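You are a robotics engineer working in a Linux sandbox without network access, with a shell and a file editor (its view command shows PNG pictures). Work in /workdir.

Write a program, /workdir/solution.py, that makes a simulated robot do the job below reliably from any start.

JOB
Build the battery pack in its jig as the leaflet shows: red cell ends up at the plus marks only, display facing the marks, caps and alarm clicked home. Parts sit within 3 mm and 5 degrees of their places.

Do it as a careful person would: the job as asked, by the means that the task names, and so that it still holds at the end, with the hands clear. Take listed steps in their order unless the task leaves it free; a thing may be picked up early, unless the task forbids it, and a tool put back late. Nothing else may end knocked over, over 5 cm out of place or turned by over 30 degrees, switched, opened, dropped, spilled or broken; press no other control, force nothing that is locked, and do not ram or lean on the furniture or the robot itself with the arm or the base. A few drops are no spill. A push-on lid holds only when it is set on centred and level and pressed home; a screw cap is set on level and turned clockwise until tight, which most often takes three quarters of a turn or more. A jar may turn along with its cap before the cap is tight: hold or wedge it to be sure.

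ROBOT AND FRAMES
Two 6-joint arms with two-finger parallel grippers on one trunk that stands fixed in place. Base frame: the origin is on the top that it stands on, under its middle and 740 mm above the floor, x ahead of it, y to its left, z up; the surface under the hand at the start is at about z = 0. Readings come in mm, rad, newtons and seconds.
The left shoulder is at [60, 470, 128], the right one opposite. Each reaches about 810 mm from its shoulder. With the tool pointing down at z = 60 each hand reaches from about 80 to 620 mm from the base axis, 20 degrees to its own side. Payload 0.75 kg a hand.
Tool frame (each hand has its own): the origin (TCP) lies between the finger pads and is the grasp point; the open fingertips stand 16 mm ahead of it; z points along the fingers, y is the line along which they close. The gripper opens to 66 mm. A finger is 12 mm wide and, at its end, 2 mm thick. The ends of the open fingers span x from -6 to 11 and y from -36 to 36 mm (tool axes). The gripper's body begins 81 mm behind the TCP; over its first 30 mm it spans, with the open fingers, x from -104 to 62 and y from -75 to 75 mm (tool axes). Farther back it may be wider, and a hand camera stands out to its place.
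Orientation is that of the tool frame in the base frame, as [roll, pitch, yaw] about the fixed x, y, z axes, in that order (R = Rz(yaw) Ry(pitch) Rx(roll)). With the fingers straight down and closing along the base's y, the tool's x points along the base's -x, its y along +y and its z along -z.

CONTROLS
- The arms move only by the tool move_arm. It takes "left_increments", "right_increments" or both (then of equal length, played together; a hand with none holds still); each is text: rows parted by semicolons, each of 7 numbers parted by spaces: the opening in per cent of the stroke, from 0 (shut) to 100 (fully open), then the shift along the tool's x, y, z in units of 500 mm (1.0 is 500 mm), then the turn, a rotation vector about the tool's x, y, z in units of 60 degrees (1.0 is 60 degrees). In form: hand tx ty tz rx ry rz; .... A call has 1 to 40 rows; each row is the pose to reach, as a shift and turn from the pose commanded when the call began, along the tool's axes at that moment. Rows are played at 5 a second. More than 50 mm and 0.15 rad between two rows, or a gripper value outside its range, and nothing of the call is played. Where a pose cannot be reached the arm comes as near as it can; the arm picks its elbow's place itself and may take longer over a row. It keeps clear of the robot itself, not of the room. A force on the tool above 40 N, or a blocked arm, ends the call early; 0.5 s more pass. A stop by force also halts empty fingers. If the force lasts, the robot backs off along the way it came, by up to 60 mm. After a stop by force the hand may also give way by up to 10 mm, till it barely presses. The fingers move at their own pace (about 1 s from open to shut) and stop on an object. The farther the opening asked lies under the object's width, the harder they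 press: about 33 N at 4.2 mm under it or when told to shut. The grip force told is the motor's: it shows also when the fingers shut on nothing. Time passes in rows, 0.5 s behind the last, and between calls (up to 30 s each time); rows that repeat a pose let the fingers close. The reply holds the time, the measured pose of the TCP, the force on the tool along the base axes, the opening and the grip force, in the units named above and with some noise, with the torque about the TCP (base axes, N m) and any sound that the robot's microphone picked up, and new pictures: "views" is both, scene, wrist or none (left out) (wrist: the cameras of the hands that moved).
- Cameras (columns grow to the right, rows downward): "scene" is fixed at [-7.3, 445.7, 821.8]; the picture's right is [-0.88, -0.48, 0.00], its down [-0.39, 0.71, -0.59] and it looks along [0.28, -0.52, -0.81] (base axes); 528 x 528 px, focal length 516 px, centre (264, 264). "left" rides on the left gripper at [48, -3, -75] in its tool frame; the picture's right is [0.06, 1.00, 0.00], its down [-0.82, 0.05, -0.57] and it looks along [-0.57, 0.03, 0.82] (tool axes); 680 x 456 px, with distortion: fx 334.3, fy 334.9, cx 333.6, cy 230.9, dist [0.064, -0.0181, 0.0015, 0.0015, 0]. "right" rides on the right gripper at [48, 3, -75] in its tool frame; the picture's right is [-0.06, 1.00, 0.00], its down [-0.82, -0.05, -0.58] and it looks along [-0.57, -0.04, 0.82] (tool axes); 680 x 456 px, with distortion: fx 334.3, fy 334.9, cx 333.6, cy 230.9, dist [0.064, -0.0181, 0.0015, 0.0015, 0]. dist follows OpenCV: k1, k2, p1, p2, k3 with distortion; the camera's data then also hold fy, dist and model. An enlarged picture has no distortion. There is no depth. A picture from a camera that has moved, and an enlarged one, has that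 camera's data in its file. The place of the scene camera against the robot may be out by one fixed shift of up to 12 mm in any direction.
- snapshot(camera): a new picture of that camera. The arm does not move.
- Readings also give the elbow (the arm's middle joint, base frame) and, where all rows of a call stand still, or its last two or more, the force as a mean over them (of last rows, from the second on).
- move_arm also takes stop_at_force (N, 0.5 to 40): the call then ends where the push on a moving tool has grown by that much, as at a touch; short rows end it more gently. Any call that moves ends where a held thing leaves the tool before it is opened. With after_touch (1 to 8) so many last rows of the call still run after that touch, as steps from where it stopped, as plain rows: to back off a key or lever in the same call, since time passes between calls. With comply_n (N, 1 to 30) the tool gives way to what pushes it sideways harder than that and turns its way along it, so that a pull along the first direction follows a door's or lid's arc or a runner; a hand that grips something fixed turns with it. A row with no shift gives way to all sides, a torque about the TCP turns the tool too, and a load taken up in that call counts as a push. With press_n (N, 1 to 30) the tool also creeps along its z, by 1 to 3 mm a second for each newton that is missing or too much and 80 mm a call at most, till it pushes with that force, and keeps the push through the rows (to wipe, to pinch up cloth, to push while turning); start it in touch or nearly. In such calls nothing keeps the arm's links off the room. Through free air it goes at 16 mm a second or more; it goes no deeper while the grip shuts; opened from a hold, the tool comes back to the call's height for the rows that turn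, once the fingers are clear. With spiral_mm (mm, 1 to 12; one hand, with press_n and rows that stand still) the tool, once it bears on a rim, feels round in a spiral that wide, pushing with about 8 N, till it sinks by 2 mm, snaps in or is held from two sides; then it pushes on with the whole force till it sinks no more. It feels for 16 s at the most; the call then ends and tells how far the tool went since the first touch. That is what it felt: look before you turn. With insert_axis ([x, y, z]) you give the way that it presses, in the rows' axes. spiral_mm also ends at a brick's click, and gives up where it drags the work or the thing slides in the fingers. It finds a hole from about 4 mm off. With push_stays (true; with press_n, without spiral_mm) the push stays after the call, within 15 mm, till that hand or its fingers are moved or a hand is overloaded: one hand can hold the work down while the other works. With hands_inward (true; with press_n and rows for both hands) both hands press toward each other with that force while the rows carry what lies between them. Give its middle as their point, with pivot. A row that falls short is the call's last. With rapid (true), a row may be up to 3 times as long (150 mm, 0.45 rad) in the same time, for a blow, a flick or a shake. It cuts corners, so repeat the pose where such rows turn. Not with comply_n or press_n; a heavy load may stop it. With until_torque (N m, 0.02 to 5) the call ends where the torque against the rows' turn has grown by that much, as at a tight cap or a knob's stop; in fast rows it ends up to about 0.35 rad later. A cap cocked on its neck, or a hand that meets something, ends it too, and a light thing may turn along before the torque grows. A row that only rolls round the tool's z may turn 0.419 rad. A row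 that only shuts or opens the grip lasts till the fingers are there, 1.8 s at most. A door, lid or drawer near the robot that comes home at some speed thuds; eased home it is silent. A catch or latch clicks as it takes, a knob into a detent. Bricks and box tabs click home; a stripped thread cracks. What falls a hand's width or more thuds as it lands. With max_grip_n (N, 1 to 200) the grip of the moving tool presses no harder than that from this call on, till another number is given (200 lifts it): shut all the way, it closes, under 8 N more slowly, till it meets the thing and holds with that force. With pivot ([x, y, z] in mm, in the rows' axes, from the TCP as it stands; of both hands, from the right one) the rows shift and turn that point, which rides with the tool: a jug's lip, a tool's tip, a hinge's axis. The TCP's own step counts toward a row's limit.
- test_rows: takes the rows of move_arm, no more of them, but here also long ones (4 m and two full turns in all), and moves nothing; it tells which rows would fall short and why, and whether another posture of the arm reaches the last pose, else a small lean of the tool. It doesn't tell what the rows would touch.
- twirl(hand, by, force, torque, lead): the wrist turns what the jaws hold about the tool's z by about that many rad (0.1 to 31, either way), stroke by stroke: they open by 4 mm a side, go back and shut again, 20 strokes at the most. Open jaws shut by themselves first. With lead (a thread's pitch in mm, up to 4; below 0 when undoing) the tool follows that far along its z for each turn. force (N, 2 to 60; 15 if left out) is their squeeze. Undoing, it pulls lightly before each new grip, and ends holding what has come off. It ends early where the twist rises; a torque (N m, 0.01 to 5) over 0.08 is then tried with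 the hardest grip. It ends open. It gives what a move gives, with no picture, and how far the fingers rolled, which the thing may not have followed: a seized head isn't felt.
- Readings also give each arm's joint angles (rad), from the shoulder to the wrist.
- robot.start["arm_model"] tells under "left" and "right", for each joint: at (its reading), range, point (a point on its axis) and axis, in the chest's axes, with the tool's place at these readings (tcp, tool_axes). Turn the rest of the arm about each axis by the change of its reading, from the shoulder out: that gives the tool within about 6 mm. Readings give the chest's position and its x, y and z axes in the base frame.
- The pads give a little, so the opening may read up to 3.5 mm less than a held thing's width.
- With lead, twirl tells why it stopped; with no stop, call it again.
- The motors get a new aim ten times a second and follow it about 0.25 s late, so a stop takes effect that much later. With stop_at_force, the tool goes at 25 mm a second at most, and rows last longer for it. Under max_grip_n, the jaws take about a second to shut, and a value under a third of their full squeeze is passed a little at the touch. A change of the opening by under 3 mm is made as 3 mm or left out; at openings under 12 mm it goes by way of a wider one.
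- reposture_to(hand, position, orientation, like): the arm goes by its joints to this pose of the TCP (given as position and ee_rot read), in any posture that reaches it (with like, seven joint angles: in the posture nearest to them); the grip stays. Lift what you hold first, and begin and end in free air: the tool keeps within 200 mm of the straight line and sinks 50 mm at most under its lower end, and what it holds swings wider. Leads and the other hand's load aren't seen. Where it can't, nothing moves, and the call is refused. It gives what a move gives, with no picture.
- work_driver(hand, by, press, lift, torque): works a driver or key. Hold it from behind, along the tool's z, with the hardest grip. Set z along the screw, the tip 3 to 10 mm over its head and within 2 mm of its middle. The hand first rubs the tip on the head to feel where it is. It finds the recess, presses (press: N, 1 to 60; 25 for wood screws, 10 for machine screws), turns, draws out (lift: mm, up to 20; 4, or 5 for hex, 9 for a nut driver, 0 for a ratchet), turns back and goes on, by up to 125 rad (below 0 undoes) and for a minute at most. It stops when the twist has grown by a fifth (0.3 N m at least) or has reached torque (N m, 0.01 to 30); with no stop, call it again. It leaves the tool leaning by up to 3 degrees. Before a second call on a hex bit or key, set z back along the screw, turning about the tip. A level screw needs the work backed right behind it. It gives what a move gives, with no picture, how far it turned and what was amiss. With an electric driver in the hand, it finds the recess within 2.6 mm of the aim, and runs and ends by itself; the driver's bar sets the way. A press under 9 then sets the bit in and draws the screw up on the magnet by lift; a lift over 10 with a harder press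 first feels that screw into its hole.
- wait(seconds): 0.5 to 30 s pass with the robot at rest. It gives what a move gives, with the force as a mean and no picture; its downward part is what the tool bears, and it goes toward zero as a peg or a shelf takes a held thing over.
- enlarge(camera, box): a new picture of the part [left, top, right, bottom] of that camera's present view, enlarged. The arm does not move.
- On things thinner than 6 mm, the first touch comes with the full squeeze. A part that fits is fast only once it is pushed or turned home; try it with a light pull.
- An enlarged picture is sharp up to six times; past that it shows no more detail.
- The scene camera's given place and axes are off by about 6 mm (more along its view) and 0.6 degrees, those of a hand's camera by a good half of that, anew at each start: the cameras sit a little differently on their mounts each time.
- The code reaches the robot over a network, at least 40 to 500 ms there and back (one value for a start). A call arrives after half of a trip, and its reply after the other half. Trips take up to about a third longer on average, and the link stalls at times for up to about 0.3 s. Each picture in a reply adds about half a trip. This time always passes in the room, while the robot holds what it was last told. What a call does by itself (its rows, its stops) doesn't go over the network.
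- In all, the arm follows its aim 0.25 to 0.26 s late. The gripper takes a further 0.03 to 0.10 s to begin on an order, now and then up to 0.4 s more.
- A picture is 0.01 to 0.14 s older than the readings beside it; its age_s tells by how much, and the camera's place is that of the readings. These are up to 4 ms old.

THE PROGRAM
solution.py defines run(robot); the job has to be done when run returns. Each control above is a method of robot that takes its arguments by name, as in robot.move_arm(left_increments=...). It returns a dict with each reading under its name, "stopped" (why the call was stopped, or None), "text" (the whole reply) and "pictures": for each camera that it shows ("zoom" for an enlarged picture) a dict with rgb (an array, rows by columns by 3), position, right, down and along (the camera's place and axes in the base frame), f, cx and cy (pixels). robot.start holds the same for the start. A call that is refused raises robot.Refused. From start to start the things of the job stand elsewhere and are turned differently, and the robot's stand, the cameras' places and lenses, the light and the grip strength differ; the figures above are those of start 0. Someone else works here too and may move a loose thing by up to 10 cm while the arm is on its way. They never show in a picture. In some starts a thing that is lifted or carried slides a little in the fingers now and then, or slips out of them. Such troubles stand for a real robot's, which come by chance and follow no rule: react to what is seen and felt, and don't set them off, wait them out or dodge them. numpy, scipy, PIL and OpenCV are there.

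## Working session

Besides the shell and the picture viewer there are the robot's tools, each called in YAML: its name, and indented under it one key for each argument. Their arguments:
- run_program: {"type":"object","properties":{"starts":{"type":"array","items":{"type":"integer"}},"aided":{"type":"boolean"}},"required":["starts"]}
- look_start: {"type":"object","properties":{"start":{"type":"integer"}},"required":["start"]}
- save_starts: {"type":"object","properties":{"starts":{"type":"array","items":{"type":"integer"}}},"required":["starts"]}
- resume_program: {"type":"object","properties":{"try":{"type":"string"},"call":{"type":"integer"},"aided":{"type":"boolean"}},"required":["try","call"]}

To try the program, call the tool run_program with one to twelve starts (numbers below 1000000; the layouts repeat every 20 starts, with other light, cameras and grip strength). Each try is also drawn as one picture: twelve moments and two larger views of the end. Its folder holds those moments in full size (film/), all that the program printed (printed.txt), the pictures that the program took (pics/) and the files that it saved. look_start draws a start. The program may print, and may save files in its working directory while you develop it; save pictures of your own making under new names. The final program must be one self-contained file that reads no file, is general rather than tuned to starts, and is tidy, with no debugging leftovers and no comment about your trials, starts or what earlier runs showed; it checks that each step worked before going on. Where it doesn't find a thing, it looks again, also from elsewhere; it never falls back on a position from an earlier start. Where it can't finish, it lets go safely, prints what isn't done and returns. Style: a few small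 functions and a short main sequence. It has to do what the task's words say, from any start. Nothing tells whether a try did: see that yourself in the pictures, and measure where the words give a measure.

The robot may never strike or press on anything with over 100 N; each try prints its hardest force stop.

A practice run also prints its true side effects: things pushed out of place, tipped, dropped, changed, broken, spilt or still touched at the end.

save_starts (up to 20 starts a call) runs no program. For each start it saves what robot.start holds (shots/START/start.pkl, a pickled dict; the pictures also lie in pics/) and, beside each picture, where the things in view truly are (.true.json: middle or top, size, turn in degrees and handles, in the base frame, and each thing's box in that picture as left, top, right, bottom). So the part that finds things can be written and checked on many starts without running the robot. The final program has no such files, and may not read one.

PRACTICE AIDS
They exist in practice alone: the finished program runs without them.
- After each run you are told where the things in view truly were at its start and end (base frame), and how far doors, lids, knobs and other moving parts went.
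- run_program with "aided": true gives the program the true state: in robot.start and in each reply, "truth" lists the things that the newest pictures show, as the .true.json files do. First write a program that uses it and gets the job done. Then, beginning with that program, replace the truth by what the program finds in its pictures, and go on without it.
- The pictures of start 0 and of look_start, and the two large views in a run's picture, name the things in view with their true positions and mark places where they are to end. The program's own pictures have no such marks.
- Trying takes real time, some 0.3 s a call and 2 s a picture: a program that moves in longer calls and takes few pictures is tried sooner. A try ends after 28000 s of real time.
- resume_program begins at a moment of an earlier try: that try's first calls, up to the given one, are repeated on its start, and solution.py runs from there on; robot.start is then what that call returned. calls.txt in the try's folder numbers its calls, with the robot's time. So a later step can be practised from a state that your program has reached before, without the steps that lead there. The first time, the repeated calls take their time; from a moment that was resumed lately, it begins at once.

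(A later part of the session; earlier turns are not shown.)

run_program:
  starts: [410,411,412,413,414,415,416,417,418,419,421,428]

```text
start 410: the program ran to its end; ended at 1971 s after 1381 calls; force stops 0; side effects: none; picture: runs/029_start410/film.png
truly, at the start (base frame, mm): battery cell middle [206.0, 217.0, 44.0], turned 25.0 degrees; battery cell middle [265.0, 117.0, 44.0], turned -65.0 degrees; battery cell middle [325.0, 162.0, 44.0], turned -40.0 degrees; battery cell middle [265.0, 162.0, 44.0], turned -15.0 degrees; battery cell middle [325.0, 117.0, 44.0], turned 10.0 degrees; battery cell middle [325.0, 207.0, 44.0], turned 35.0 degrees; cell spacer middle [398.0, 130.0, 17.0], turned 97.0 degrees; contact board middle [347.0, -71.0, 26.0], turned -103.0 degrees; lock cap middle [171.0, -58.0, 7.0], turned 138.0 degrees; lock cap middle [210.0, -140.0, 16.0], turned -85.0 degrees; socket cap middle [145.0, -177.0, 7.0], turned 38.0 degrees; voltage alarm middle [246.0, -123.0, 16.0], turned -73.0 degrees; blue club t-shirt middle [342.0, 426.0, 39.0], its own corners (two of the hem, then the upper outer ends) [[346.0, 507.0, 6.0], [365.0, 431.0, 5.0], [243.0, 410.0, 5.0], [415.0, 487.0, 7.0]], the middle of its top edge [289.0, 334.0, 6.0], 17% lying open; cell case middle [282.0, -25.0, 52.0], turned -90.0 degrees; shirt tub middle [332.0, 435.0, 43.0], turned -180.0 degrees; green project board middle [327.0, -25.0, 12.0], turned -90.0 degrees
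truly, at the end (base frame, mm): battery cell middle [283.0, -63.0, 48.0], turned 89.0 degrees; battery cell middle [283.0, -38.0, 48.0], turned -121.0 degrees; battery cell middle [283.0, -13.0, 48.0], turned -27.0 degrees; battery cell middle [283.0, -88.0, 48.0], turned 43.0 degrees; battery cell middle [283.0, 37.0, 48.0], turned 94.0 degrees; battery cell middle [283.0, 12.0, 48.0], turned -74.0 degrees; cell spacer middle [282.0, -25.0, 75.0], turned 90.0 degrees; contact board middle [282.0, -26.0, 92.0], turned -90.0 degrees; lock cap middle [283.0, -109.0, 94.0], turned -21.0 degrees; lock cap middle [283.0, 58.0, 94.0], turned 20.0 degrees; socket cap middle [282.0, 14.0, 102.0], turned 90.0 degrees; voltage alarm middle [282.0, -58.0, 102.0], turned -90.0 degrees; blue club t-shirt middle [342.0, 426.0, 39.0], its own corners (two of the hem, then the upper outer ends) [[346.0, 507.0, 6.0], [365.0, 431.0, 5.0], [243.0, 410.0, 5.0], [415.0, 487.0, 7.0]], the middle of its top edge [289.0, 334.0, 6.0], 17% lying open; landing pad middle [308.0, -463.0, 24.0], its own corners [[316.0, -469.0, 1.0], [233.0, -375.0, 10.0], [296.0, -412.0, 90.0], [411.0, -577.0, 1.0]], 19% lying open; shirt tub middle [332.0, 435.0, 43.0], turned -180.0 degrees; cell case middle [283.0, -25.0, 52.0], turned -90.0 degrees
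Trying again: the lock cap is not where it was.
The pack is built.

start 411: the program ran to its end; ended at 1793 s after 1260 calls; force stops 0; side effects: none; picture: runs/029_start411/film.png
truly, at the start (base frame, mm): battery cell middle [209.0, 206.0, 44.0], turned 18.0 degrees; battery cell middle [265.0, 117.0, 44.0], turned -65.0 degrees; battery cell middle [386.0, 182.0, 44.0], turned 101.0 degrees; battery cell middle [265.0, 162.0, 44.0], turned -15.0 degrees; battery cell middle [393.0, 89.0, 44.0], turned 117.0 degrees; battery cell middle [325.0, 207.0, 44.0], turned 35.0 degrees; cell spacer middle [158.0, -106.0, 13.0], turned -62.0 degrees; contact board middle [423.0, -137.0, 27.0], turned -90.0 degrees; lock cap middle [290.0, -175.0, 16.0], turned 13.0 degrees; lock cap middle [255.0, -210.0, 16.0], turned -30.0 degrees; socket cap middle [160.0, -258.0, 7.0], turned 38.0 degrees; voltage alarm middle [313.0, -233.0, 16.0], turned 79.0 degrees; cell case middle [282.0, -25.0, 52.0], turned -90.0 degrees; green project board middle [327.0, -25.0, 12.0], turned -90.0 degrees; battery pack leaflet middle [594.0, -13.0, 133.0], turned -86.0 degrees; blue club t-shirt middle [342.0, 426.0, 39.0], its own corners (two of the hem, then the upper outer ends) [[346.0, 507.0, 6.0], [365.0, 431.0, 5.0], [243.0, 410.0, 5.0], [415.0, 487.0, 7.0]], the middle of its top edge [289.0, 334.0, 6.0], 17% lying open
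truly, at the end (base frame, mm): battery cell middle [283.0, -62.0, 48.0], turned 51.0 degrees; battery cell middle [283.0, -87.0, 48.0], turned 167.0 degrees; battery cell middle [283.0, -12.0, 48.0], turned 103.0 degrees; battery cell middle [283.0, -37.0, 48.0], turned -69.0 degrees; battery cell middle [283.0, 38.0, 48.0], turned -151.0 degrees; battery cell middle [283.0, 13.0, 48.0], turned 120.0 degrees; cell spacer middle [283.0, -24.0, 75.0], turned 90.0 degrees; contact board middle [283.0, -24.0, 92.0], turned -90.0 degrees; lock cap middle [283.0, 59.0, 94.0], turned -25.0 degrees; lock cap middle [283.0, -108.0, 94.0], turned -24.0 degrees; socket cap middle [283.0, 16.0, 102.0], turned 89.0 degrees; voltage alarm middle [283.0, -56.0, 102.0], turned -90.0 degrees; blue club t-shirt middle [342.0, 426.0, 39.0], its own corners (two of the hem, then the upper outer ends) [[346.0, 507.0, 6.0], [365.0, 431.0, 5.0], [243.0, 410.0, 5.0], [415.0, 487.0, 7.0]], the middle of its top edge [289.0, 334.0, 6.0], 17% lying open; shirt tub middle [332.0, 435.0, 43.0], turned -180.0 degrees; landing pad middle [308.0, -463.0, 24.0], its own corners [[316.0, -469.0, 1.0], [233.0, -375.0, 10.0], [296.0, -412.0, 90.0], [411.0, -577.0, 1.0]], 19% lying open; cell case middle [283.0, -24.0, 52.0], turned -90.0 degrees
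Trying again: the spacer is not where it was.
The pack is built.

start 412: the program ran to its end; ended at 1634 s after 1308 calls; force stops 0; side effects: none; picture: runs/029_start412/film.png
truly, at the start (base frame, mm): battery cell middle [154.0, 154.0, 35.0], turned 153.0 degrees; battery cell middle [265.0, 67.0, 44.0], turned -65.0 degrees; battery cell middle [393.0, 99.0, 44.0], turned -73.0 degrees; battery cell middle [265.0, 112.0, 44.0], turned -15.0 degrees; battery cell middle [394.0, 60.0, 44.0], turned 97.0 degrees; battery cell middle [325.0, 157.0, 44.0], turned 35.0 degrees; cell spacer middle [363.0, -187.0, 26.0], turned -90.0 degrees; contact board middle [301.0, -367.0, 14.0], turned 171.0 degrees; lock cap middle [209.0, -152.0, 16.0], turned -19.0 degrees; lock cap middle [163.0, -216.0, 7.0], turned -14.0 degrees; socket cap middle [113.0, -210.0, 7.0], turned -73.0 degrees; voltage alarm middle [315.0, -199.0, 16.0], turned 3.0 degrees; cell case middle [282.0, -75.0, 52.0], turned -90.0 degrees; green project board middle [327.0, -75.0, 12.0], turned -90.0 degrees; battery pack leaflet middle [595.0, -103.0, 133.0], turned -95.0 degrees; blue club t-shirt middle [342.0, 376.0, 39.0], its own corners (two of the hem, then the upper outer ends) [[347.0, 457.0, 6.0], [365.0, 381.0, 5.0], [244.0, 360.0, 5.0], [415.0, 437.0, 7.0]], the middle of its top edge [289.0, 284.0, 6.0], 17% lying open
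truly, at the end (base frame, mm): battery cell middle [282.0, -139.0, 48.0], turned 109.0 degrees; battery cell middle [282.0, -38.0, 48.0], turned -18.0 degrees; battery cell middle [282.0, -14.0, 48.0], turned 57.0 degrees; cell spacer middle [282.0, -76.0, 75.0], turned -90.0 degrees; contact board middle [281.0, -76.0, 92.0], turned -90.0 degrees; lock cap middle [282.0, -159.0, 94.0], turned 65.0 degrees; lock cap middle [282.0, 8.0, 94.0], turned -149.0 degrees; socket cap middle [281.0, -36.0, 102.0], turned 90.0 degrees; voltage alarm middle [281.0, -108.0, 102.0], turned -90.0 degrees; blue club t-shirt middle [342.0, 376.0, 39.0], its own corners (two of the hem, then the upper outer ends) [[347.0, 457.0, 6.0], [365.0, 381.0, 5.0], [244.0, 360.0, 5.0], [415.0, 437.0, 7.0]], the middle of its top edge [289.0, 284.0, 6.0], 17% lying open; shirt tub middle [332.0, 385.0, 43.0], turned 180.0 degrees; landing pad middle [307.0, -513.0, 24.0], its own corners [[316.0, -519.0, 1.0], [233.0, -425.0, 10.0], [296.0, -462.0, 90.0], [411.0, -627.0, 1.0]], 19% lying open; cell case middle [282.0, -76.0, 52.0], turned -90.0 degrees; green project board middle [327.0, -75.0, 12.0], turned -90.0 degrees; battery pack leaflet middle [595.0, -103.0, 133.0], turned -95.0 degrees
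The pack is built.

start 413: the program ran to its end; ended at 1894 s after 1310 calls; force stops 0; side effects: none; picture: runs/029_start413/film.png
truly, at the start (base frame, mm): battery cell middle [143.0, 281.0, 35.0], turned -43.0 degrees; battery cell middle [265.0, 117.0, 44.0], turned -65.0 degrees; battery cell middle [325.0, 162.0, 44.0], turned -40.0 degrees; battery cell middle [265.0, 162.0, 44.0], turned -15.0 degrees; battery cell middle [325.0, 117.0, 44.0], turned 10.0 degrees; battery cell middle [325.0, 207.0, 44.0], turned 35.0 degrees; cell spacer middle [374.0, -195.0, 26.0], turned -92.0 degrees; contact board middle [423.0, -137.0, 27.0], turned -90.0 degrees; lock cap middle [105.0, -25.0, 7.0], turned -85.0 degrees; lock cap middle [187.0, -189.0, 8.0], turned 83.0 degrees; socket cap middle [205.0, -274.0, 16.0], turned -173.0 degrees; voltage alarm middle [256.0, -210.0, 16.0], turned 90.0 degrees; cell case middle [282.0, -25.0, 52.0], turned -90.0 degrees; green project board middle [327.0, -25.0, 12.0], turned -90.0 degrees; battery pack leaflet middle [594.0, -21.0, 133.0], turned -89.0 degrees; blue club t-shirt middle [342.0, 426.0, 39.0], its own corners (two of the hem, then the upper outer ends) [[347.0, 507.0, 6.0], [365.0, 431.0, 5.0], [244.0, 410.0, 5.0], [415.0, 487.0, 7.0]], the middle of its top edge [289.0, 334.0, 6.0], 17% lying open
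truly, at the end (base frame, mm): battery cell middle [283.0, 38.0, 48.0], turned 64.0 degrees; battery cell middle [283.0, -37.0, 48.0], turned -42.0 degrees; battery cell middle [283.0, -61.0, 48.0], turned 31.0 degrees; battery cell middle [282.0, 13.0, 48.0], turned -103.0 degrees; battery cell middle [283.0, -12.0, 48.0], turned 85.0 degrees; battery cell middle [283.0, -87.0, 48.0], turned 75.0 degrees; cell spacer middle [283.0, -25.0, 75.0], turned 90.0 degrees; contact board middle [283.0, -24.0, 92.0], turned -90.0 degrees; lock cap middle [283.0, -108.0, 94.0], turned -48.0 degrees; lock cap middle [283.0, 59.0, 94.0], turned -152.0 degrees; socket cap middle [283.0, 16.0, 102.0], turned 89.0 degrees; voltage alarm middle [283.0, -56.0, 102.0], turned -90.0 degrees; landing pad middle [307.0, -463.0, 24.0], its own corners [[316.0, -469.0, 1.0], [233.0, -375.0, 10.0], [296.0, -412.0, 90.0], [411.0, -577.0, 1.0]], 19% lying open; shirt tub middle [332.0, 435.0, 43.0], turned 180.0 degrees; cell case middle [283.0, -24.0, 52.0], turned -90.0 degrees; green project board middle [327.0, -25.0, 12.0], turned -90.0 degrees
Trying again: the lock cap is not where it was.
The pack is built.

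start 414: the program ran to its end; ended at 1899 s after 1263 calls; force stops 0; side effects: none; picture: runs/029_start414/film.png
truly, at the start (base frame, mm): battery cell middle [162.0, 154.0, 35.0], turned 178.0 degrees; battery cell middle [265.0, 117.0, 44.0], turned -65.0 degrees; battery cell middle [325.0, 162.0, 44.0], turned -40.0 degrees; battery cell middle [265.0, 162.0, 44.0], turned -15.0 degrees; battery cell middle [350.0, 108.0, 44.0], turned 55.0 degrees; battery cell middle [325.0, 207.0, 44.0], turned 35.0 degrees; cell spacer middle [186.0, -30.0, 15.0], turned 107.0 degrees; contact board middle [423.0, -137.0, 27.0], turned -90.0 degrees; lock cap middle [100.0, -67.0, 7.0], turned 23.0 degrees; lock cap middle [13.0, -104.0, 7.0], turned -117.0 degrees; socket cap middle [192.0, -257.0, 12.0], turned -180.0 degrees; voltage alarm middle [285.0, -215.0, 25.0], turned -90.0 degrees; cell case middle [282.0, -25.0, 52.0], turned -90.0 degrees; green project board middle [327.0, -25.0, 12.0], turned -90.0 degrees; battery pack leaflet middle [587.0, -3.0, 133.0], turned -90.0 degrees; blue club t-shirt middle [342.0, 426.0, 39.0], its own corners (two of the hem, then the upper outer ends) [[347.0, 507.0, 6.0], [365.0, 431.0, 5.0], [244.0, 410.0, 5.0], [415.0, 487.0, 7.0]], the middle of its top edge [289.0, 334.0, 6.0], 17% lying open
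truly, at the end (base frame, mm): battery cell middle [283.0, -62.0, 48.0], turned 134.0 degrees; battery cell middle [283.0, -37.0, 48.0], turned -61.0 degrees; battery cell middle [283.0, -12.0, 48.0], turned 34.0 degrees; battery cell middle [283.0, 13.0, 48.0], turned 45.0 degrees; battery cell middle [283.0, 38.0, 48.0], turned -31.0 degrees; battery cell middle [283.0, -87.0, 48.0], turned 87.0 degrees; cell spacer middle [283.0, -24.0, 75.0], turned 90.0 degrees; contact board middle [283.0, -24.0, 92.0], turned -90.0 degrees; lock cap middle [283.0, 59.0, 94.0], turned -7.0 degrees; lock cap middle [283.0, -108.0, 94.0], turned 180.0 degrees; socket cap middle [283.0, 16.0, 102.0], turned 90.0 degrees; voltage alarm middle [283.0, -56.0, 102.0], turned -90.0 degrees; blue club t-shirt middle [342.0, 426.0, 39.0], its own corners (two of the hem, then the upper outer ends) [[347.0, 507.0, 6.0], [365.0, 431.0, 5.0], [244.0, 410.0, 5.0], [415.0, 487.0, 7.0]], the middle of its top edge [289.0, 334.0, 6.0], 17% lying open; shirt tub middle [332.0, 435.0, 43.0], turned 180.0 degrees; landing pad middle [307.0, -463.0, 24.0], its own corners [[316.0, -469.0, 1.0], [233.0, -375.0, 10.0], [296.0, -412.0, 90.0], [411.0, -577.0, 1.0]], 19% lying open; cell case middle [283.0, -25.0, 52.0], turned -90.0 degrees
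Trying again: the socket cap is not where it was.
The pack is built.

start 415: the program ran to its end; ended at 2091 s after 1390 calls; force stops 0; side effects: none; picture: runs/029_start415/film.png
truly, at the start (base frame, mm): battery cell middle [206.0, 236.0, 44.0], turned 81.0 degrees; battery cell middle [265.0, 117.0, 44.0], turned -65.0 degrees; battery cell middle [383.0, 181.0, 44.0], turned 63.0 degrees; battery cell middle [265.0, 162.0, 44.0], turned -15.0 degrees; battery cell middle [374.0, 125.0, 44.0], turned 103.0 degrees; battery cell middle [325.0, 207.0, 44.0], turned 35.0 degrees; cell spacer middle [142.0, 69.0, 13.0], turned -54.0 degrees; contact board middle [423.0, -137.0, 27.0], turned -90.0 degrees; lock cap middle [216.0, -124.0, 16.0], turned 83.0 degrees; lock cap middle [91.0, -174.0, 7.0], turned 16.0 degrees; socket cap middle [139.0, -206.0, 7.0], turned -58.0 degrees; voltage alarm middle [307.0, -217.0, 17.0], turned 68.0 degrees; cell case middle [282.0, -25.0, 52.0], turned -90.0 degrees; blue club t-shirt middle [342.0, 426.0, 39.0], its own corners (two of the hem, then the upper outer ends) [[347.0, 507.0, 6.0], [365.0, 431.0, 5.0], [244.0, 410.0, 5.0], [415.0, 487.0, 7.0]], the middle of its top edge [289.0, 334.0, 6.0], 17% lying open; green project board middle [327.0, -25.0, 12.0], turned -90.0 degrees; shirt tub middle [332.0, 435.0, 43.0], turned 180.0 degrees
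truly, at the end (base frame, mm): battery cell middle [283.0, -62.0, 48.0], turned -172.0 degrees; battery cell middle [283.0, 14.0, 48.0], turned 5.0 degrees; battery cell middle [283.0, 38.0, 48.0], turned 87.0 degrees; battery cell middle [283.0, -86.0, 48.0], turned -2.0 degrees; battery cell middle [283.0, -11.0, 48.0], turned 144.0 degrees; battery cell middle [283.0, -36.0, 48.0], turned 41.0 degrees; cell spacer middle [283.0, -24.0, 75.0], turned -90.0 degrees; contact board middle [283.0, -24.0, 92.0], turned -90.0 degrees; lock cap middle [283.0, -108.0, 94.0], turned 171.0 degrees; lock cap middle [283.0, 59.0, 94.0], turned 108.0 degrees; socket cap middle [283.0, 16.0, 102.0], turned 89.0 degrees; voltage alarm middle [283.0, -56.0, 102.0], turned -90.0 degrees; blue club t-shirt middle [342.0, 426.0, 39.0], its own corners (two of the hem, then the upper outer ends) [[347.0, 507.0, 6.0], [365.0, 431.0, 5.0], [244.0, 410.0, 5.0], [415.0, 487.0, 7.0]], the middle of its top edge [289.0, 334.0, 6.0], 17% lying open; landing pad middle [307.0, -463.0, 24.0], its own corners [[316.0, -469.0, 1.0], [233.0, -375.0, 10.0], [296.0, -412.0, 90.0], [411.0, -577.0, 1.0]], 19% lying open; shirt tub middle [332.0, 435.0, 43.0], turned 180.0 degrees; cell case middle [283.0, -24.0, 52.0], turned -90.0 degrees
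The pack is built.

start 416: the program ran to its end; ended at 2186 s after 1562 calls; force stops 0; side effects: none; picture: runs/029_start416/film.png
truly, at the start (base frame, mm): battery cell middle [302.0, 335.0, 10.0], turned 0.0 degrees; battery cell middle [265.0, 167.0, 44.0], turned -65.0 degrees; battery cell middle [373.0, 185.0, 44.0], turned 13.0 degrees; battery cell middle [265.0, 212.0, 44.0], turned -15.0 degrees; battery cell middle [412.0, 150.0, 44.0], turned 167.0 degrees; battery cell middle [325.0, 257.0, 44.0], turned 35.0 degrees; cell spacer middle [368.0, -23.0, 25.0], turned 98.0 degrees; contact board middle [423.0, -87.0, 27.0], turned -90.0 degrees; lock cap middle [238.0, -52.0, 16.0], turned 146.0 degrees; lock cap middle [183.0, -69.0, 7.0], turned -141.0 degrees; socket cap middle [248.0, -229.0, 16.0], turned 86.0 degrees; voltage alarm middle [308.0, -147.0, 16.0], turned -58.0 degrees; cell case middle [282.0, 25.0, 52.0], turned -90.0 degrees; green project board middle [327.0, 25.0, 12.0], turned -90.0 degrees; battery pack leaflet middle [588.0, 36.0, 133.0], turned -83.0 degrees; blue club t-shirt middle [342.0, 478.0, 39.0], its own corners (two of the hem, then the upper outer ends) [[347.0, 559.0, 6.0], [365.0, 483.0, 5.0], [243.0, 462.0, 5.0], [415.0, 539.0, 7.0]], the middle of its top edge [289.0, 386.0, 6.0], 17% lying open
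truly, at the end (base frame, mm): battery cell middle [283.0, 88.0, 48.0], turned 149.0 degrees; battery cell middle [283.0, 13.0, 48.0], turned 127.0 degrees; battery cell middle [283.0, 38.0, 48.0], turned 116.0 degrees; battery cell middle [283.0, 63.0, 48.0], turned 62.0 degrees; battery cell middle [283.0, -12.0, 48.0], turned 167.0 degrees; battery cell middle [283.0, -37.0, 48.0], turned -33.0 degrees; cell spacer middle [283.0, 25.0, 75.0], turned 90.0 degrees; contact board middle [283.0, 26.0, 92.0], turned -90.0 degrees; lock cap middle [283.0, -58.0, 94.0], turned -124.0 degrees; lock cap middle [283.0, 109.0, 94.0], turned 143.0 degrees; socket cap middle [283.0, 66.0, 102.0], turned 90.0 degrees; voltage alarm middle [283.0, -6.0, 102.0], turned -90.0 degrees; blue club t-shirt middle [342.0, 478.0, 39.0], its own corners (two of the hem, then the upper outer ends) [[347.0, 559.0, 6.0], [365.0, 483.0, 5.0], [243.0, 462.0, 5.0], [415.0, 539.0, 7.0]], the middle of its top edge [289.0, 386.0, 6.0], 17% lying open; landing pad middle [307.0, -413.0, 24.0], its own corners [[316.0, -419.0, 1.0], [233.0, -325.0, 10.0], [296.0, -362.0, 90.0], [411.0, -527.0, 1.0]], 19% lying open; shirt tub middle [332.0, 488.0, 43.0], turned 180.0 degrees; cell case middle [283.0, 25.0, 52.0], turned -90.0 degrees
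Trying again: the left arm was stopped (stopped in row 1 (left hand): the held thing left the tool; the commanded pose is now the measured one).
The pack is built.

start 417: the program ran to its end; ended at 1845 s after 1284 calls; force stops 0; side effects: none; picture: runs/029_start417/film.png
truly, at the start (base frame, mm): battery cell middle [226.0, 208.0, 44.0], turned 140.0 degrees; battery cell middle [265.0, 117.0, 44.0], turned -65.0 degrees; battery cell middle [325.0, 162.0, 44.0], turned -40.0 degrees; battery cell middle [265.0, 162.0, 44.0], turned -15.0 degrees; battery cell middle [399.0, 100.0, 44.0], turned 14.0 degrees; battery cell middle [325.0, 207.0, 44.0], turned 35.0 degrees; cell spacer middle [363.0, -137.0, 26.0], turned -90.0 degrees; contact board middle [423.0, -137.0, 27.0], turned -90.0 degrees; lock cap middle [229.0, -109.0, 16.0], turned -76.0 degrees; lock cap middle [133.0, -125.0, 7.0], turned 2.0 degrees; socket cap middle [231.0, -296.0, 16.0], turned -143.0 degrees; voltage alarm middle [312.0, -235.0, 16.0], turned -71.0 degrees; cell case middle [282.0, -25.0, 52.0], turned -90.0 degrees; green project board middle [327.0, -25.0, 12.0], turned -90.0 degrees; battery pack leaflet middle [573.0, -44.0, 133.0], turned -88.0 degrees; blue club t-shirt middle [342.0, 426.0, 39.0], its own corners (two of the hem, then the upper outer ends) [[347.0, 507.0, 6.0], [365.0, 431.0, 5.0], [244.0, 410.0, 5.0], [415.0, 487.0, 7.0]], the middle of its top edge [289.0, 334.0, 6.0], 17% lying open
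truly, at the end (base frame, mm): battery cell middle [283.0, -13.0, 48.0], turned 69.0 degrees; battery cell middle [283.0, -88.0, 48.0], turned 92.0 degrees; battery cell middle [283.0, -63.0, 48.0], turned -152.0 degrees; battery cell middle [283.0, 12.0, 48.0], turned -90.0 degrees; battery cell middle [283.0, 37.0, 48.0], turned 105.0 degrees; battery cell middle [283.0, -37.0, 48.0], turned -117.0 degrees; cell spacer middle [283.0, -25.0, 75.0], turned -90.0 degrees; contact board middle [283.0, -26.0, 92.0], turned -90.0 degrees; lock cap middle [283.0, -109.0, 94.0], turned 15.0 degrees; lock cap middle [283.0, 58.0, 94.0], turned -113.0 degrees; socket cap middle [283.0, 14.0, 102.0], turned 90.0 degrees; voltage alarm middle [283.0, -58.0, 102.0], turned -90.0 degrees; blue club t-shirt middle [342.0, 426.0, 39.0], its own corners (two of the hem, then the upper outer ends) [[347.0, 507.0, 6.0], [365.0, 431.0, 5.0], [244.0, 410.0, 5.0], [415.0, 487.0, 7.0]], the middle of its top edge [289.0, 334.0, 6.0], 17% lying open; shirt tub middle [332.0, 435.0, 43.0], turned 180.0 degrees; landing pad middle [307.0, -463.0, 24.0], its own corners [[316.0, -469.0, 1.0], [233.0, -375.0, 10.0], [296.0, -412.0, 90.0], [411.0, -577.0, 1.0]], 19% lying open; cell case middle [283.0, -25.0, 52.0], turned -90.0 degrees
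Trying again: the alarm is not where it was.
The pack is built.

start 418: the program ran to its end; ended at 1524 s after 1111 calls; force stops 0; side effects: none; picture: runs/029_start418/film.png
truly, at the start (base frame, mm): battery cell middle [210.0, 227.0, 44.0], turned -99.0 degrees; battery cell middle [265.0, 117.0, 44.0], turned -65.0 degrees; battery cell middle [388.0, 148.0, 44.0], turned 87.0 degrees; battery cell middle [265.0, 162.0, 44.0], turned -15.0 degrees; battery cell middle [360.0, 105.0, 44.0], turned -160.0 degrees; battery cell middle [325.0, 207.0, 44.0], turned 35.0 degrees; cell spacer middle [363.0, -137.0, 26.0], turned -90.0 degrees; contact board middle [423.0, -137.0, 27.0], turned -90.0 degrees; lock cap middle [162.0, -147.0, 7.0], turned -151.0 degrees; lock cap middle [186.0, -245.0, 8.0], turned 86.0 degrees; socket cap middle [140.0, -231.0, 7.0], turned -141.0 degrees; voltage alarm middle [309.0, -153.0, 16.0], turned -59.0 degrees; cell case middle [282.0, -25.0, 52.0], turned -90.0 degrees; green project board middle [327.0, -25.0, 12.0], turned -90.0 degrees; battery pack leaflet middle [589.0, -54.0, 133.0], turned -90.0 degrees; blue club t-shirt middle [342.0, 426.0, 39.0], its own corners (two of the hem, then the upper outer ends) [[347.0, 507.0, 6.0], [365.0, 431.0, 5.0], [244.0, 410.0, 5.0], [415.0, 487.0, 7.0]], the middle of its top edge [289.0, 334.0, 6.0], 17% lying open
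truly, at the end (base frame, mm): battery cell middle [283.0, 38.0, 48.0], turned -90.0 degrees; battery cell middle [283.0, -87.0, 48.0], turned 97.0 degrees; battery cell middle [283.0, -12.0, 48.0], turned 127.0 degrees; battery cell middle [283.0, 13.0, 48.0], turned 152.0 degrees; battery cell middle [283.0, -62.0, 48.0], turned -125.0 degrees; battery cell middle [283.0, -37.0, 48.0], turned 48.0 degrees; cell spacer middle [283.0, -24.0, 75.0], turned -90.0 degrees; contact board middle [283.0, -24.0, 92.0], turned -90.0 degrees; lock cap middle [283.0, -108.0, 94.0], turned 130.0 degrees; lock cap middle [283.0, 59.0, 94.0], turned -152.0 degrees; socket cap middle [283.0, 16.0, 102.0], turned 89.0 degrees; voltage alarm middle [283.0, -56.0, 102.0], turned -89.0 degrees; blue club t-shirt middle [342.0, 426.0, 39.0], its own corners (two of the hem, then the upper outer ends) [[347.0, 507.0, 6.0], [365.0, 431.0, 5.0], [244.0, 410.0, 5.0], [415.0, 487.0, 7.0]], the middle of its top edge [289.0, 334.0, 6.0], 17% lying open; shirt tub middle [332.0, 435.0, 43.0], turned 180.0 degrees; landing pad middle [307.0, -463.0, 24.0], its own corners [[316.0, -469.0, 1.0], [233.0, -375.0, 10.0], [296.0, -412.0, 90.0], [411.0, -577.0, 1.0]], 19% lying open; cell case middle [283.0, -25.0, 52.0], turned -90.0 degrees
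The pack is built.

start 419: the program ran to its end; ended at 1900 s after 1272 calls; force stops 0; side effects: none; picture: runs/029_start419/film.png
truly, at the start (base frame, mm): battery cell middle [204.0, 280.0, 35.0], turned -91.0 degrees; battery cell middle [265.0, 117.0, 44.0], turned -65.0 degrees; battery cell middle [325.0, 162.0, 44.0], turned -40.0 degrees; battery cell middle [265.0, 162.0, 44.0], turned -15.0 degrees; battery cell middle [325.0, 117.0, 44.0], turned 10.0 degrees; battery cell middle [325.0, 207.0, 44.0], turned 35.0 degrees; cell spacer middle [205.0, -28.0, 17.0], turned -97.0 degrees; contact board middle [381.0, 68.0, 18.0], turned -99.0 degrees; lock cap middle [117.0, -144.0, 7.0], turned 34.0 degrees; socket cap middle [147.0, -283.0, 7.0], turned 22.0 degrees; voltage alarm middle [308.0, -228.0, 16.0], turned -106.0 degrees; cell case middle [282.0, -25.0, 52.0], turned -90.0 degrees; green project board middle [327.0, -25.0, 12.0], turned -90.0 degrees; battery pack leaflet middle [583.0, 1.0, 133.0], turned -88.0 degrees; blue club t-shirt middle [342.0, 426.0, 39.0], its own corners (two of the hem, then the upper outer ends) [[346.0, 507.0, 6.0], [365.0, 431.0, 5.0], [243.0, 410.0, 5.0], [415.0, 487.0, 7.0]], the middle of its top edge [289.0, 334.0, 6.0], 17% lying open; shirt tub middle [332.0, 435.0, 43.0], turned -180.0 degrees
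truly, at the end (base frame, mm): battery cell middle [282.0, 38.0, 48.0], turned -55.0 degrees; battery cell middle [283.0, -88.0, 48.0], turned 120.0 degrees; battery cell middle [283.0, -12.0, 48.0], turned -150.0 degrees; battery cell middle [283.0, 12.0, 48.0], turned -66.0 degrees; battery cell middle [283.0, -63.0, 48.0], turned 43.0 degrees; battery cell middle [283.0, -38.0, 48.0], turned 35.0 degrees; cell spacer middle [283.0, -25.0, 75.0], turned -90.0 degrees; contact board middle [282.0, -26.0, 92.0], turned -90.0 degrees; lock cap middle [282.0, 58.0, 94.0], turned -29.0 degrees; lock cap middle [282.0, -109.0, 94.0], turned 70.0 degrees; socket cap middle [282.0, 14.0, 102.0], turned 90.0 degrees; voltage alarm middle [282.0, -58.0, 102.0], turned -90.0 degrees; blue club t-shirt middle [342.0, 426.0, 39.0], its own corners (two of the hem, then the upper outer ends) [[346.0, 507.0, 6.0], [365.0, 431.0, 5.0], [243.0, 410.0, 5.0], [415.0, 487.0, 7.0]], the middle of its top edge [289.0, 334.0, 6.0], 17% lying open; shirt tub middle [332.0, 435.0, 43.0], turned -180.0 degrees; landing pad middle [308.0, -463.0, 24.0], its own corners [[316.0, -469.0, 1.0], [233.0, -375.0, 10.0], [296.0, -412.0, 90.0], [411.0, -577.0, 1.0]], 19% lying open; cell case middle [282.0, -25.0, 52.0], turned -90.0 degrees
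The pack is built.

start 421: the program did not end by itself; ended at 137 s after 50 calls; force stops 0; side effects: none; picture: runs/029_start421/film.png
truly, at the start (base frame, mm): battery cell middle [298.0, 274.0, 35.0], turned 23.0 degrees; battery cell middle [265.0, 117.0, 44.0], turned -65.0 degrees; battery cell middle [427.0, 174.0, 44.0], turned -16.0 degrees; battery cell middle [265.0, 162.0, 44.0], turned -15.0 degrees; battery cell middle [389.0, 146.0, 44.0], turned -94.0 degrees; battery cell middle [325.0, 207.0, 44.0], turned 35.0 degrees; cell spacer middle [307.0, -304.0, 15.0], turned 176.0 degrees; contact board middle [423.0, -137.0, 27.0], turned -90.0 degrees; lock cap middle [91.0, -157.0, 7.0], turned -120.0 degrees; lock cap middle [88.0, -92.0, 7.0], turned 106.0 degrees; socket cap middle [128.0, -249.0, 7.0], turned -11.0 degrees; voltage alarm middle [265.0, -183.0, 16.0], turned 59.0 degrees; cell case middle [282.0, -25.0, 52.0], turned -90.0 degrees; green project board middle [327.0, -25.0, 12.0], turned -90.0 degrees; battery pack leaflet middle [589.0, -48.0, 133.0], turned -94.0 degrees; blue club t-shirt middle [342.0, 426.0, 39.0], its own corners (two of the hem, then the upper outer ends) [[347.0, 507.0, 6.0], [365.0, 431.0, 5.0], [244.0, 410.0, 5.0], [415.0, 487.0, 7.0]], the middle of its top edge [289.0, 334.0, 6.0], 17% lying open
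truly, at the end (base frame, mm): battery cell middle [298.0, 274.0, 35.0], turned 23.0 degrees; battery cell middle [265.0, 117.0, 44.0], turned -65.0 degrees; battery cell middle [427.0, 174.0, 44.0], turned -16.0 degrees; battery cell middle [265.0, 162.0, 44.0], turned -15.0 degrees; battery cell middle [389.0, 146.0, 44.0], turned -94.0 degrees; battery cell middle [325.0, 207.0, 44.0], turned 35.0 degrees; cell spacer middle [307.0, -304.0, 15.0], turned 176.0 degrees; contact board middle [423.0, -137.0, 27.0], turned -90.0 degrees; lock cap middle [91.0, -157.0, 7.0], turned -120.0 degrees; lock cap middle [88.0, -92.0, 7.0], turned 106.0 degrees; socket cap middle [128.0, -249.0, 7.0], turned -11.0 degrees; voltage alarm middle [265.0, -183.0, 16.0], turned 59.0 degrees; blue club t-shirt middle [342.0, 426.0, 39.0], its own corners (two of the hem, then the upper outer ends) [[347.0, 507.0, 6.0], [365.0, 431.0, 5.0], [244.0, 410.0, 5.0], [415.0, 487.0, 7.0]], the middle of its top edge [289.0, 334.0, 6.0], 17% lying open; shirt tub middle [332.0, 435.0, 43.0], turned 180.0 degrees; cell case middle [282.0, -25.0, 52.0], turned -90.0 degrees; green project board middle [327.0, -25.0, 12.0], turned -90.0 degrees

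start 428: the program ran to its end; ended at 1985 s after 1300 calls; force stops 0; side effects: none; picture: runs/029_start428/film.png
truly, at the start (base frame, mm): battery cell middle [143.0, 247.0, 10.0], turned -96.0 degrees; battery cell middle [265.0, 117.0, 44.0], turned -65.0 degrees; battery cell middle [325.0, 162.0, 44.0], turned -40.0 degrees; battery cell middle [265.0, 162.0, 44.0], turned -15.0 degrees; battery cell middle [358.0, 107.0, 44.0], turned 87.0 degrees; battery cell middle [325.0, 207.0, 44.0], turned 35.0 degrees; cell spacer middle [164.0, 58.0, 8.0], turned 102.0 degrees; contact board middle [423.0, -137.0, 27.0], turned -90.0 degrees; lock cap middle [140.0, -122.0, 7.0], turned -120.0 degrees; lock cap middle [217.0, -128.0, 16.0], turned -25.0 degrees; socket cap middle [175.0, -234.0, 7.0], turned -96.0 degrees; voltage alarm middle [267.0, -192.0, 16.0], turned 44.0 degrees; cell case middle [282.0, -25.0, 52.0], turned -90.0 degrees; green project board middle [327.0, -25.0, 12.0], turned -90.0 degrees; blue club t-shirt middle [342.0, 426.0, 39.0], its own corners (two of the hem, then the upper outer ends) [[347.0, 507.0, 6.0], [365.0, 431.0, 5.0], [244.0, 410.0, 5.0], [415.0, 487.0, 7.0]], the middle of its top edge [289.0, 334.0, 6.0], 17% lying open; shirt tub middle [332.0, 435.0, 43.0], turned 180.0 degrees
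truly, at the end (base frame, mm): battery cell middle [283.0, 38.0, 48.0], turned -14.0 degrees; battery cell middle [283.0, -37.0, 48.0], turned -44.0 degrees; battery cell middle [283.0, -62.0, 48.0], turned -148.0 degrees; battery cell middle [283.0, 13.0, 48.0], turned -94.0 degrees; battery cell middle [283.0, -12.0, 48.0], turned 104.0 degrees; battery cell middle [283.0, -87.0, 48.0], turned 85.0 degrees; cell spacer middle [283.0, -25.0, 75.0], turned 90.0 degrees; contact board middle [283.0, -24.0, 92.0], turned -90.0 degrees; lock cap middle [283.0, 59.0, 94.0], turned 115.0 degrees; lock cap middle [283.0, -108.0, 94.0], turned 58.0 degrees; socket cap middle [283.0, 16.0, 102.0], turned 90.0 degrees; voltage alarm middle [283.0, -56.0, 102.0], turned -90.0 degrees; blue club t-shirt middle [342.0, 426.0, 39.0], its own corners (two of the hem, then the upper outer ends) [[347.0, 507.0, 6.0], [365.0, 431.0, 5.0], [244.0, 410.0, 5.0], [415.0, 487.0, 7.0]], the middle of its top edge [289.0, 334.0, 6.0], 17% lying open; landing pad middle [307.0, -463.0, 24.0], its own corners [[316.0, -469.0, 1.0], [233.0, -375.0, 10.0], [296.0, -412.0, 90.0], [411.0, -577.0, 1.0]], 19% lying open; shirt tub middle [332.0, 435.0, 43.0], turned 180.0 degrees; cell case middle [283.0, -25.0, 52.0], turned -90.0 degrees
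The pack is built.
```

```bash
cd /workdir && ls -la runs/029_start421; cat runs/029_start421/printed.txt; tail -5 runs/029_start421/calls.txt; ls runs/029_start421/pics | tr '\n' ' '; echo; cat /sys/fs/cgroup/memory.events /sys/fs/cgroup/memory.max /sys/fs/cgroup/memory.peak 2>&1; free -m; df -h /workdir /tmp; dmesg 2>&1 | tail -8
```

```text
total 1364
drwxr-xr-x   4 agent agent    4096 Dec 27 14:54 .
drwxr-xr-x 127 agent agent    4096 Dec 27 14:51 ..
-rw-r--r--   1 agent agent     953 Jan  1  1970 calls.txt
drwxr-xr-x   2 agent agent    4096 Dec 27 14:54 film
-rw-r--r--   1 agent agent 1295178 Jan  1  1970 film.png
drwxr-xr-x   2 agent agent    4096 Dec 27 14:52 pics
-rw-r--r--   1 agent agent       0 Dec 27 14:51 printed.txt
-rw-r--r--   1 agent agent   76563 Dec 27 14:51 solution.py
46 126.3 s move_arm
47 130.7 s move_arm
48 135.0 s move_arm
49 136.3 s move_arm
50 137.2 s move_arm
000_left.json 000_left.png 000_right.json 000_right.png 000_scene.json 000_scene.png 004_scene.json 004_scene.png 006_left.json 006_left.png 009_left.json 009_left.png 015_left.json 015_left.png 017_left.json 017_left.png 020_left.json 020_left.png 023_left.json 023_left.png 026_left.json 026_left.png 032_left.json 032_left.png 040_right.json 040_right.png 045_right.json 045_right.png 049_right.json 049_right.png 053_right.json 053_right.png 057_right.json 057_right.png 059_right.json 059_right.png 062_right.json 062_right.png 069_right.json 069_right.png 
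cat: /sys/fs/cgroup/memory.events: No such file or directory
cat: /sys/fs/cgroup/memory.max: No such file or directory
cat: /sys/fs/cgroup/memory.peak: No such file or directory
               total        used        free      shared  buff/cache   available
Mem:            3984         345        3650          13         226        3639
Swap:              0           0           0
Filesystem      Size  Used Avail Use% Mounted on
/dev/vda        252G   10G   72G  13% /
/dev/vda        252G   10G   72G  13% /
bash: line 256: dmesg: command not found
```

```bash
cd /workdir && md5sum solution.py && wc -l solution.py && ls runs | tail -8 && ls dev && cat dev/cover.py && free -m
```

```text
3d9ceae8c0e0607e56e9095a2c6f85c1  solution.py
1531 solution.py
029_start414
029_start415
029_start416
029_start417
029_start418
029_start419
029_start421
029_start428
D.pkl
armdata.pkl
armdata.py
armfit.py
base0.py
bias.py
build.py
cols.pkl
cols.py
cover.py
dbg.py
desync.py
dims.py
ev.sh
final.py
final_027.py
final_029.py
gt.pkl
gt.py
hov.pkl
hov.py
hov2.py
inject.py
kin0.py
lib.py
lint.py
lost.pkl
lost.py
m.py
marks.py
masks.pkl
mc.py
measure.py
mont.py
pl.py
pm.py
poles.py
rec.py
rec2.py
rec3.py
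rec4.py
replay.py
rough.py
seq.py
shares.py
shw.py
solution_013.py
stock.py
stock2.py
sub.py
truth.py
vs.py
ways.pkl
ways.py
waysview.py
waytest.py
x1.py
x2.py
x3.py
exec(open('/workdir/dev/lib.py').read())
class B(Bench):
    def __init__(s, d):
        s.board, s.parts, s.clutter, s.mistaken = d['board'], [], relief([(STAND, np.eye(4))]), []
        s.built, s.todo = [(BOARD, np.eye(4))] + [(k.shape, a) for k, a in STEPS[:d['done']]], STEPS[d['done']:]
def mapim(a, top):
    im = cv2.applyColorMap(np.uint8(np.clip(a / top, 0, 1) * 255), cv2.COLORMAP_JET)
    for x in range(0, 700, 100): cv2.line(im, (0, (x + 100) // 2), (640, (x + 100) // 2), (255, 255, 255), 1)
    for y in range(-600, 700, 100): cv2.line(im, ((y + 640) // 2, 0), ((y + 640) // 2, 430), (255, 255, 255), 1)
    return np.ascontiguousarray(im[::-1, ::-1])
if __name__ == '__main__' and 'NOMAIN' not in globals():
    rows = []
    for d in pickle.load(open('dev/lost.pkl', 'rb'))[:4]:
        b = B(d); views = [unpack(v) for v in d['views']]
        take_stock(b, views)
        seen = sum(table_tones(v)[1] * 1.0 for v in views)
        rows.append(np.hstack([mapim(seen, 6), mapim(b.clutter, 150)]))
    cv2.imwrite('/tmp/m.png', np.vstack(rows))
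               total        used        free      shared  buff/cache   available
Mem:            3984         346        3648          13         226        3638
Swap:              0           0           0
```

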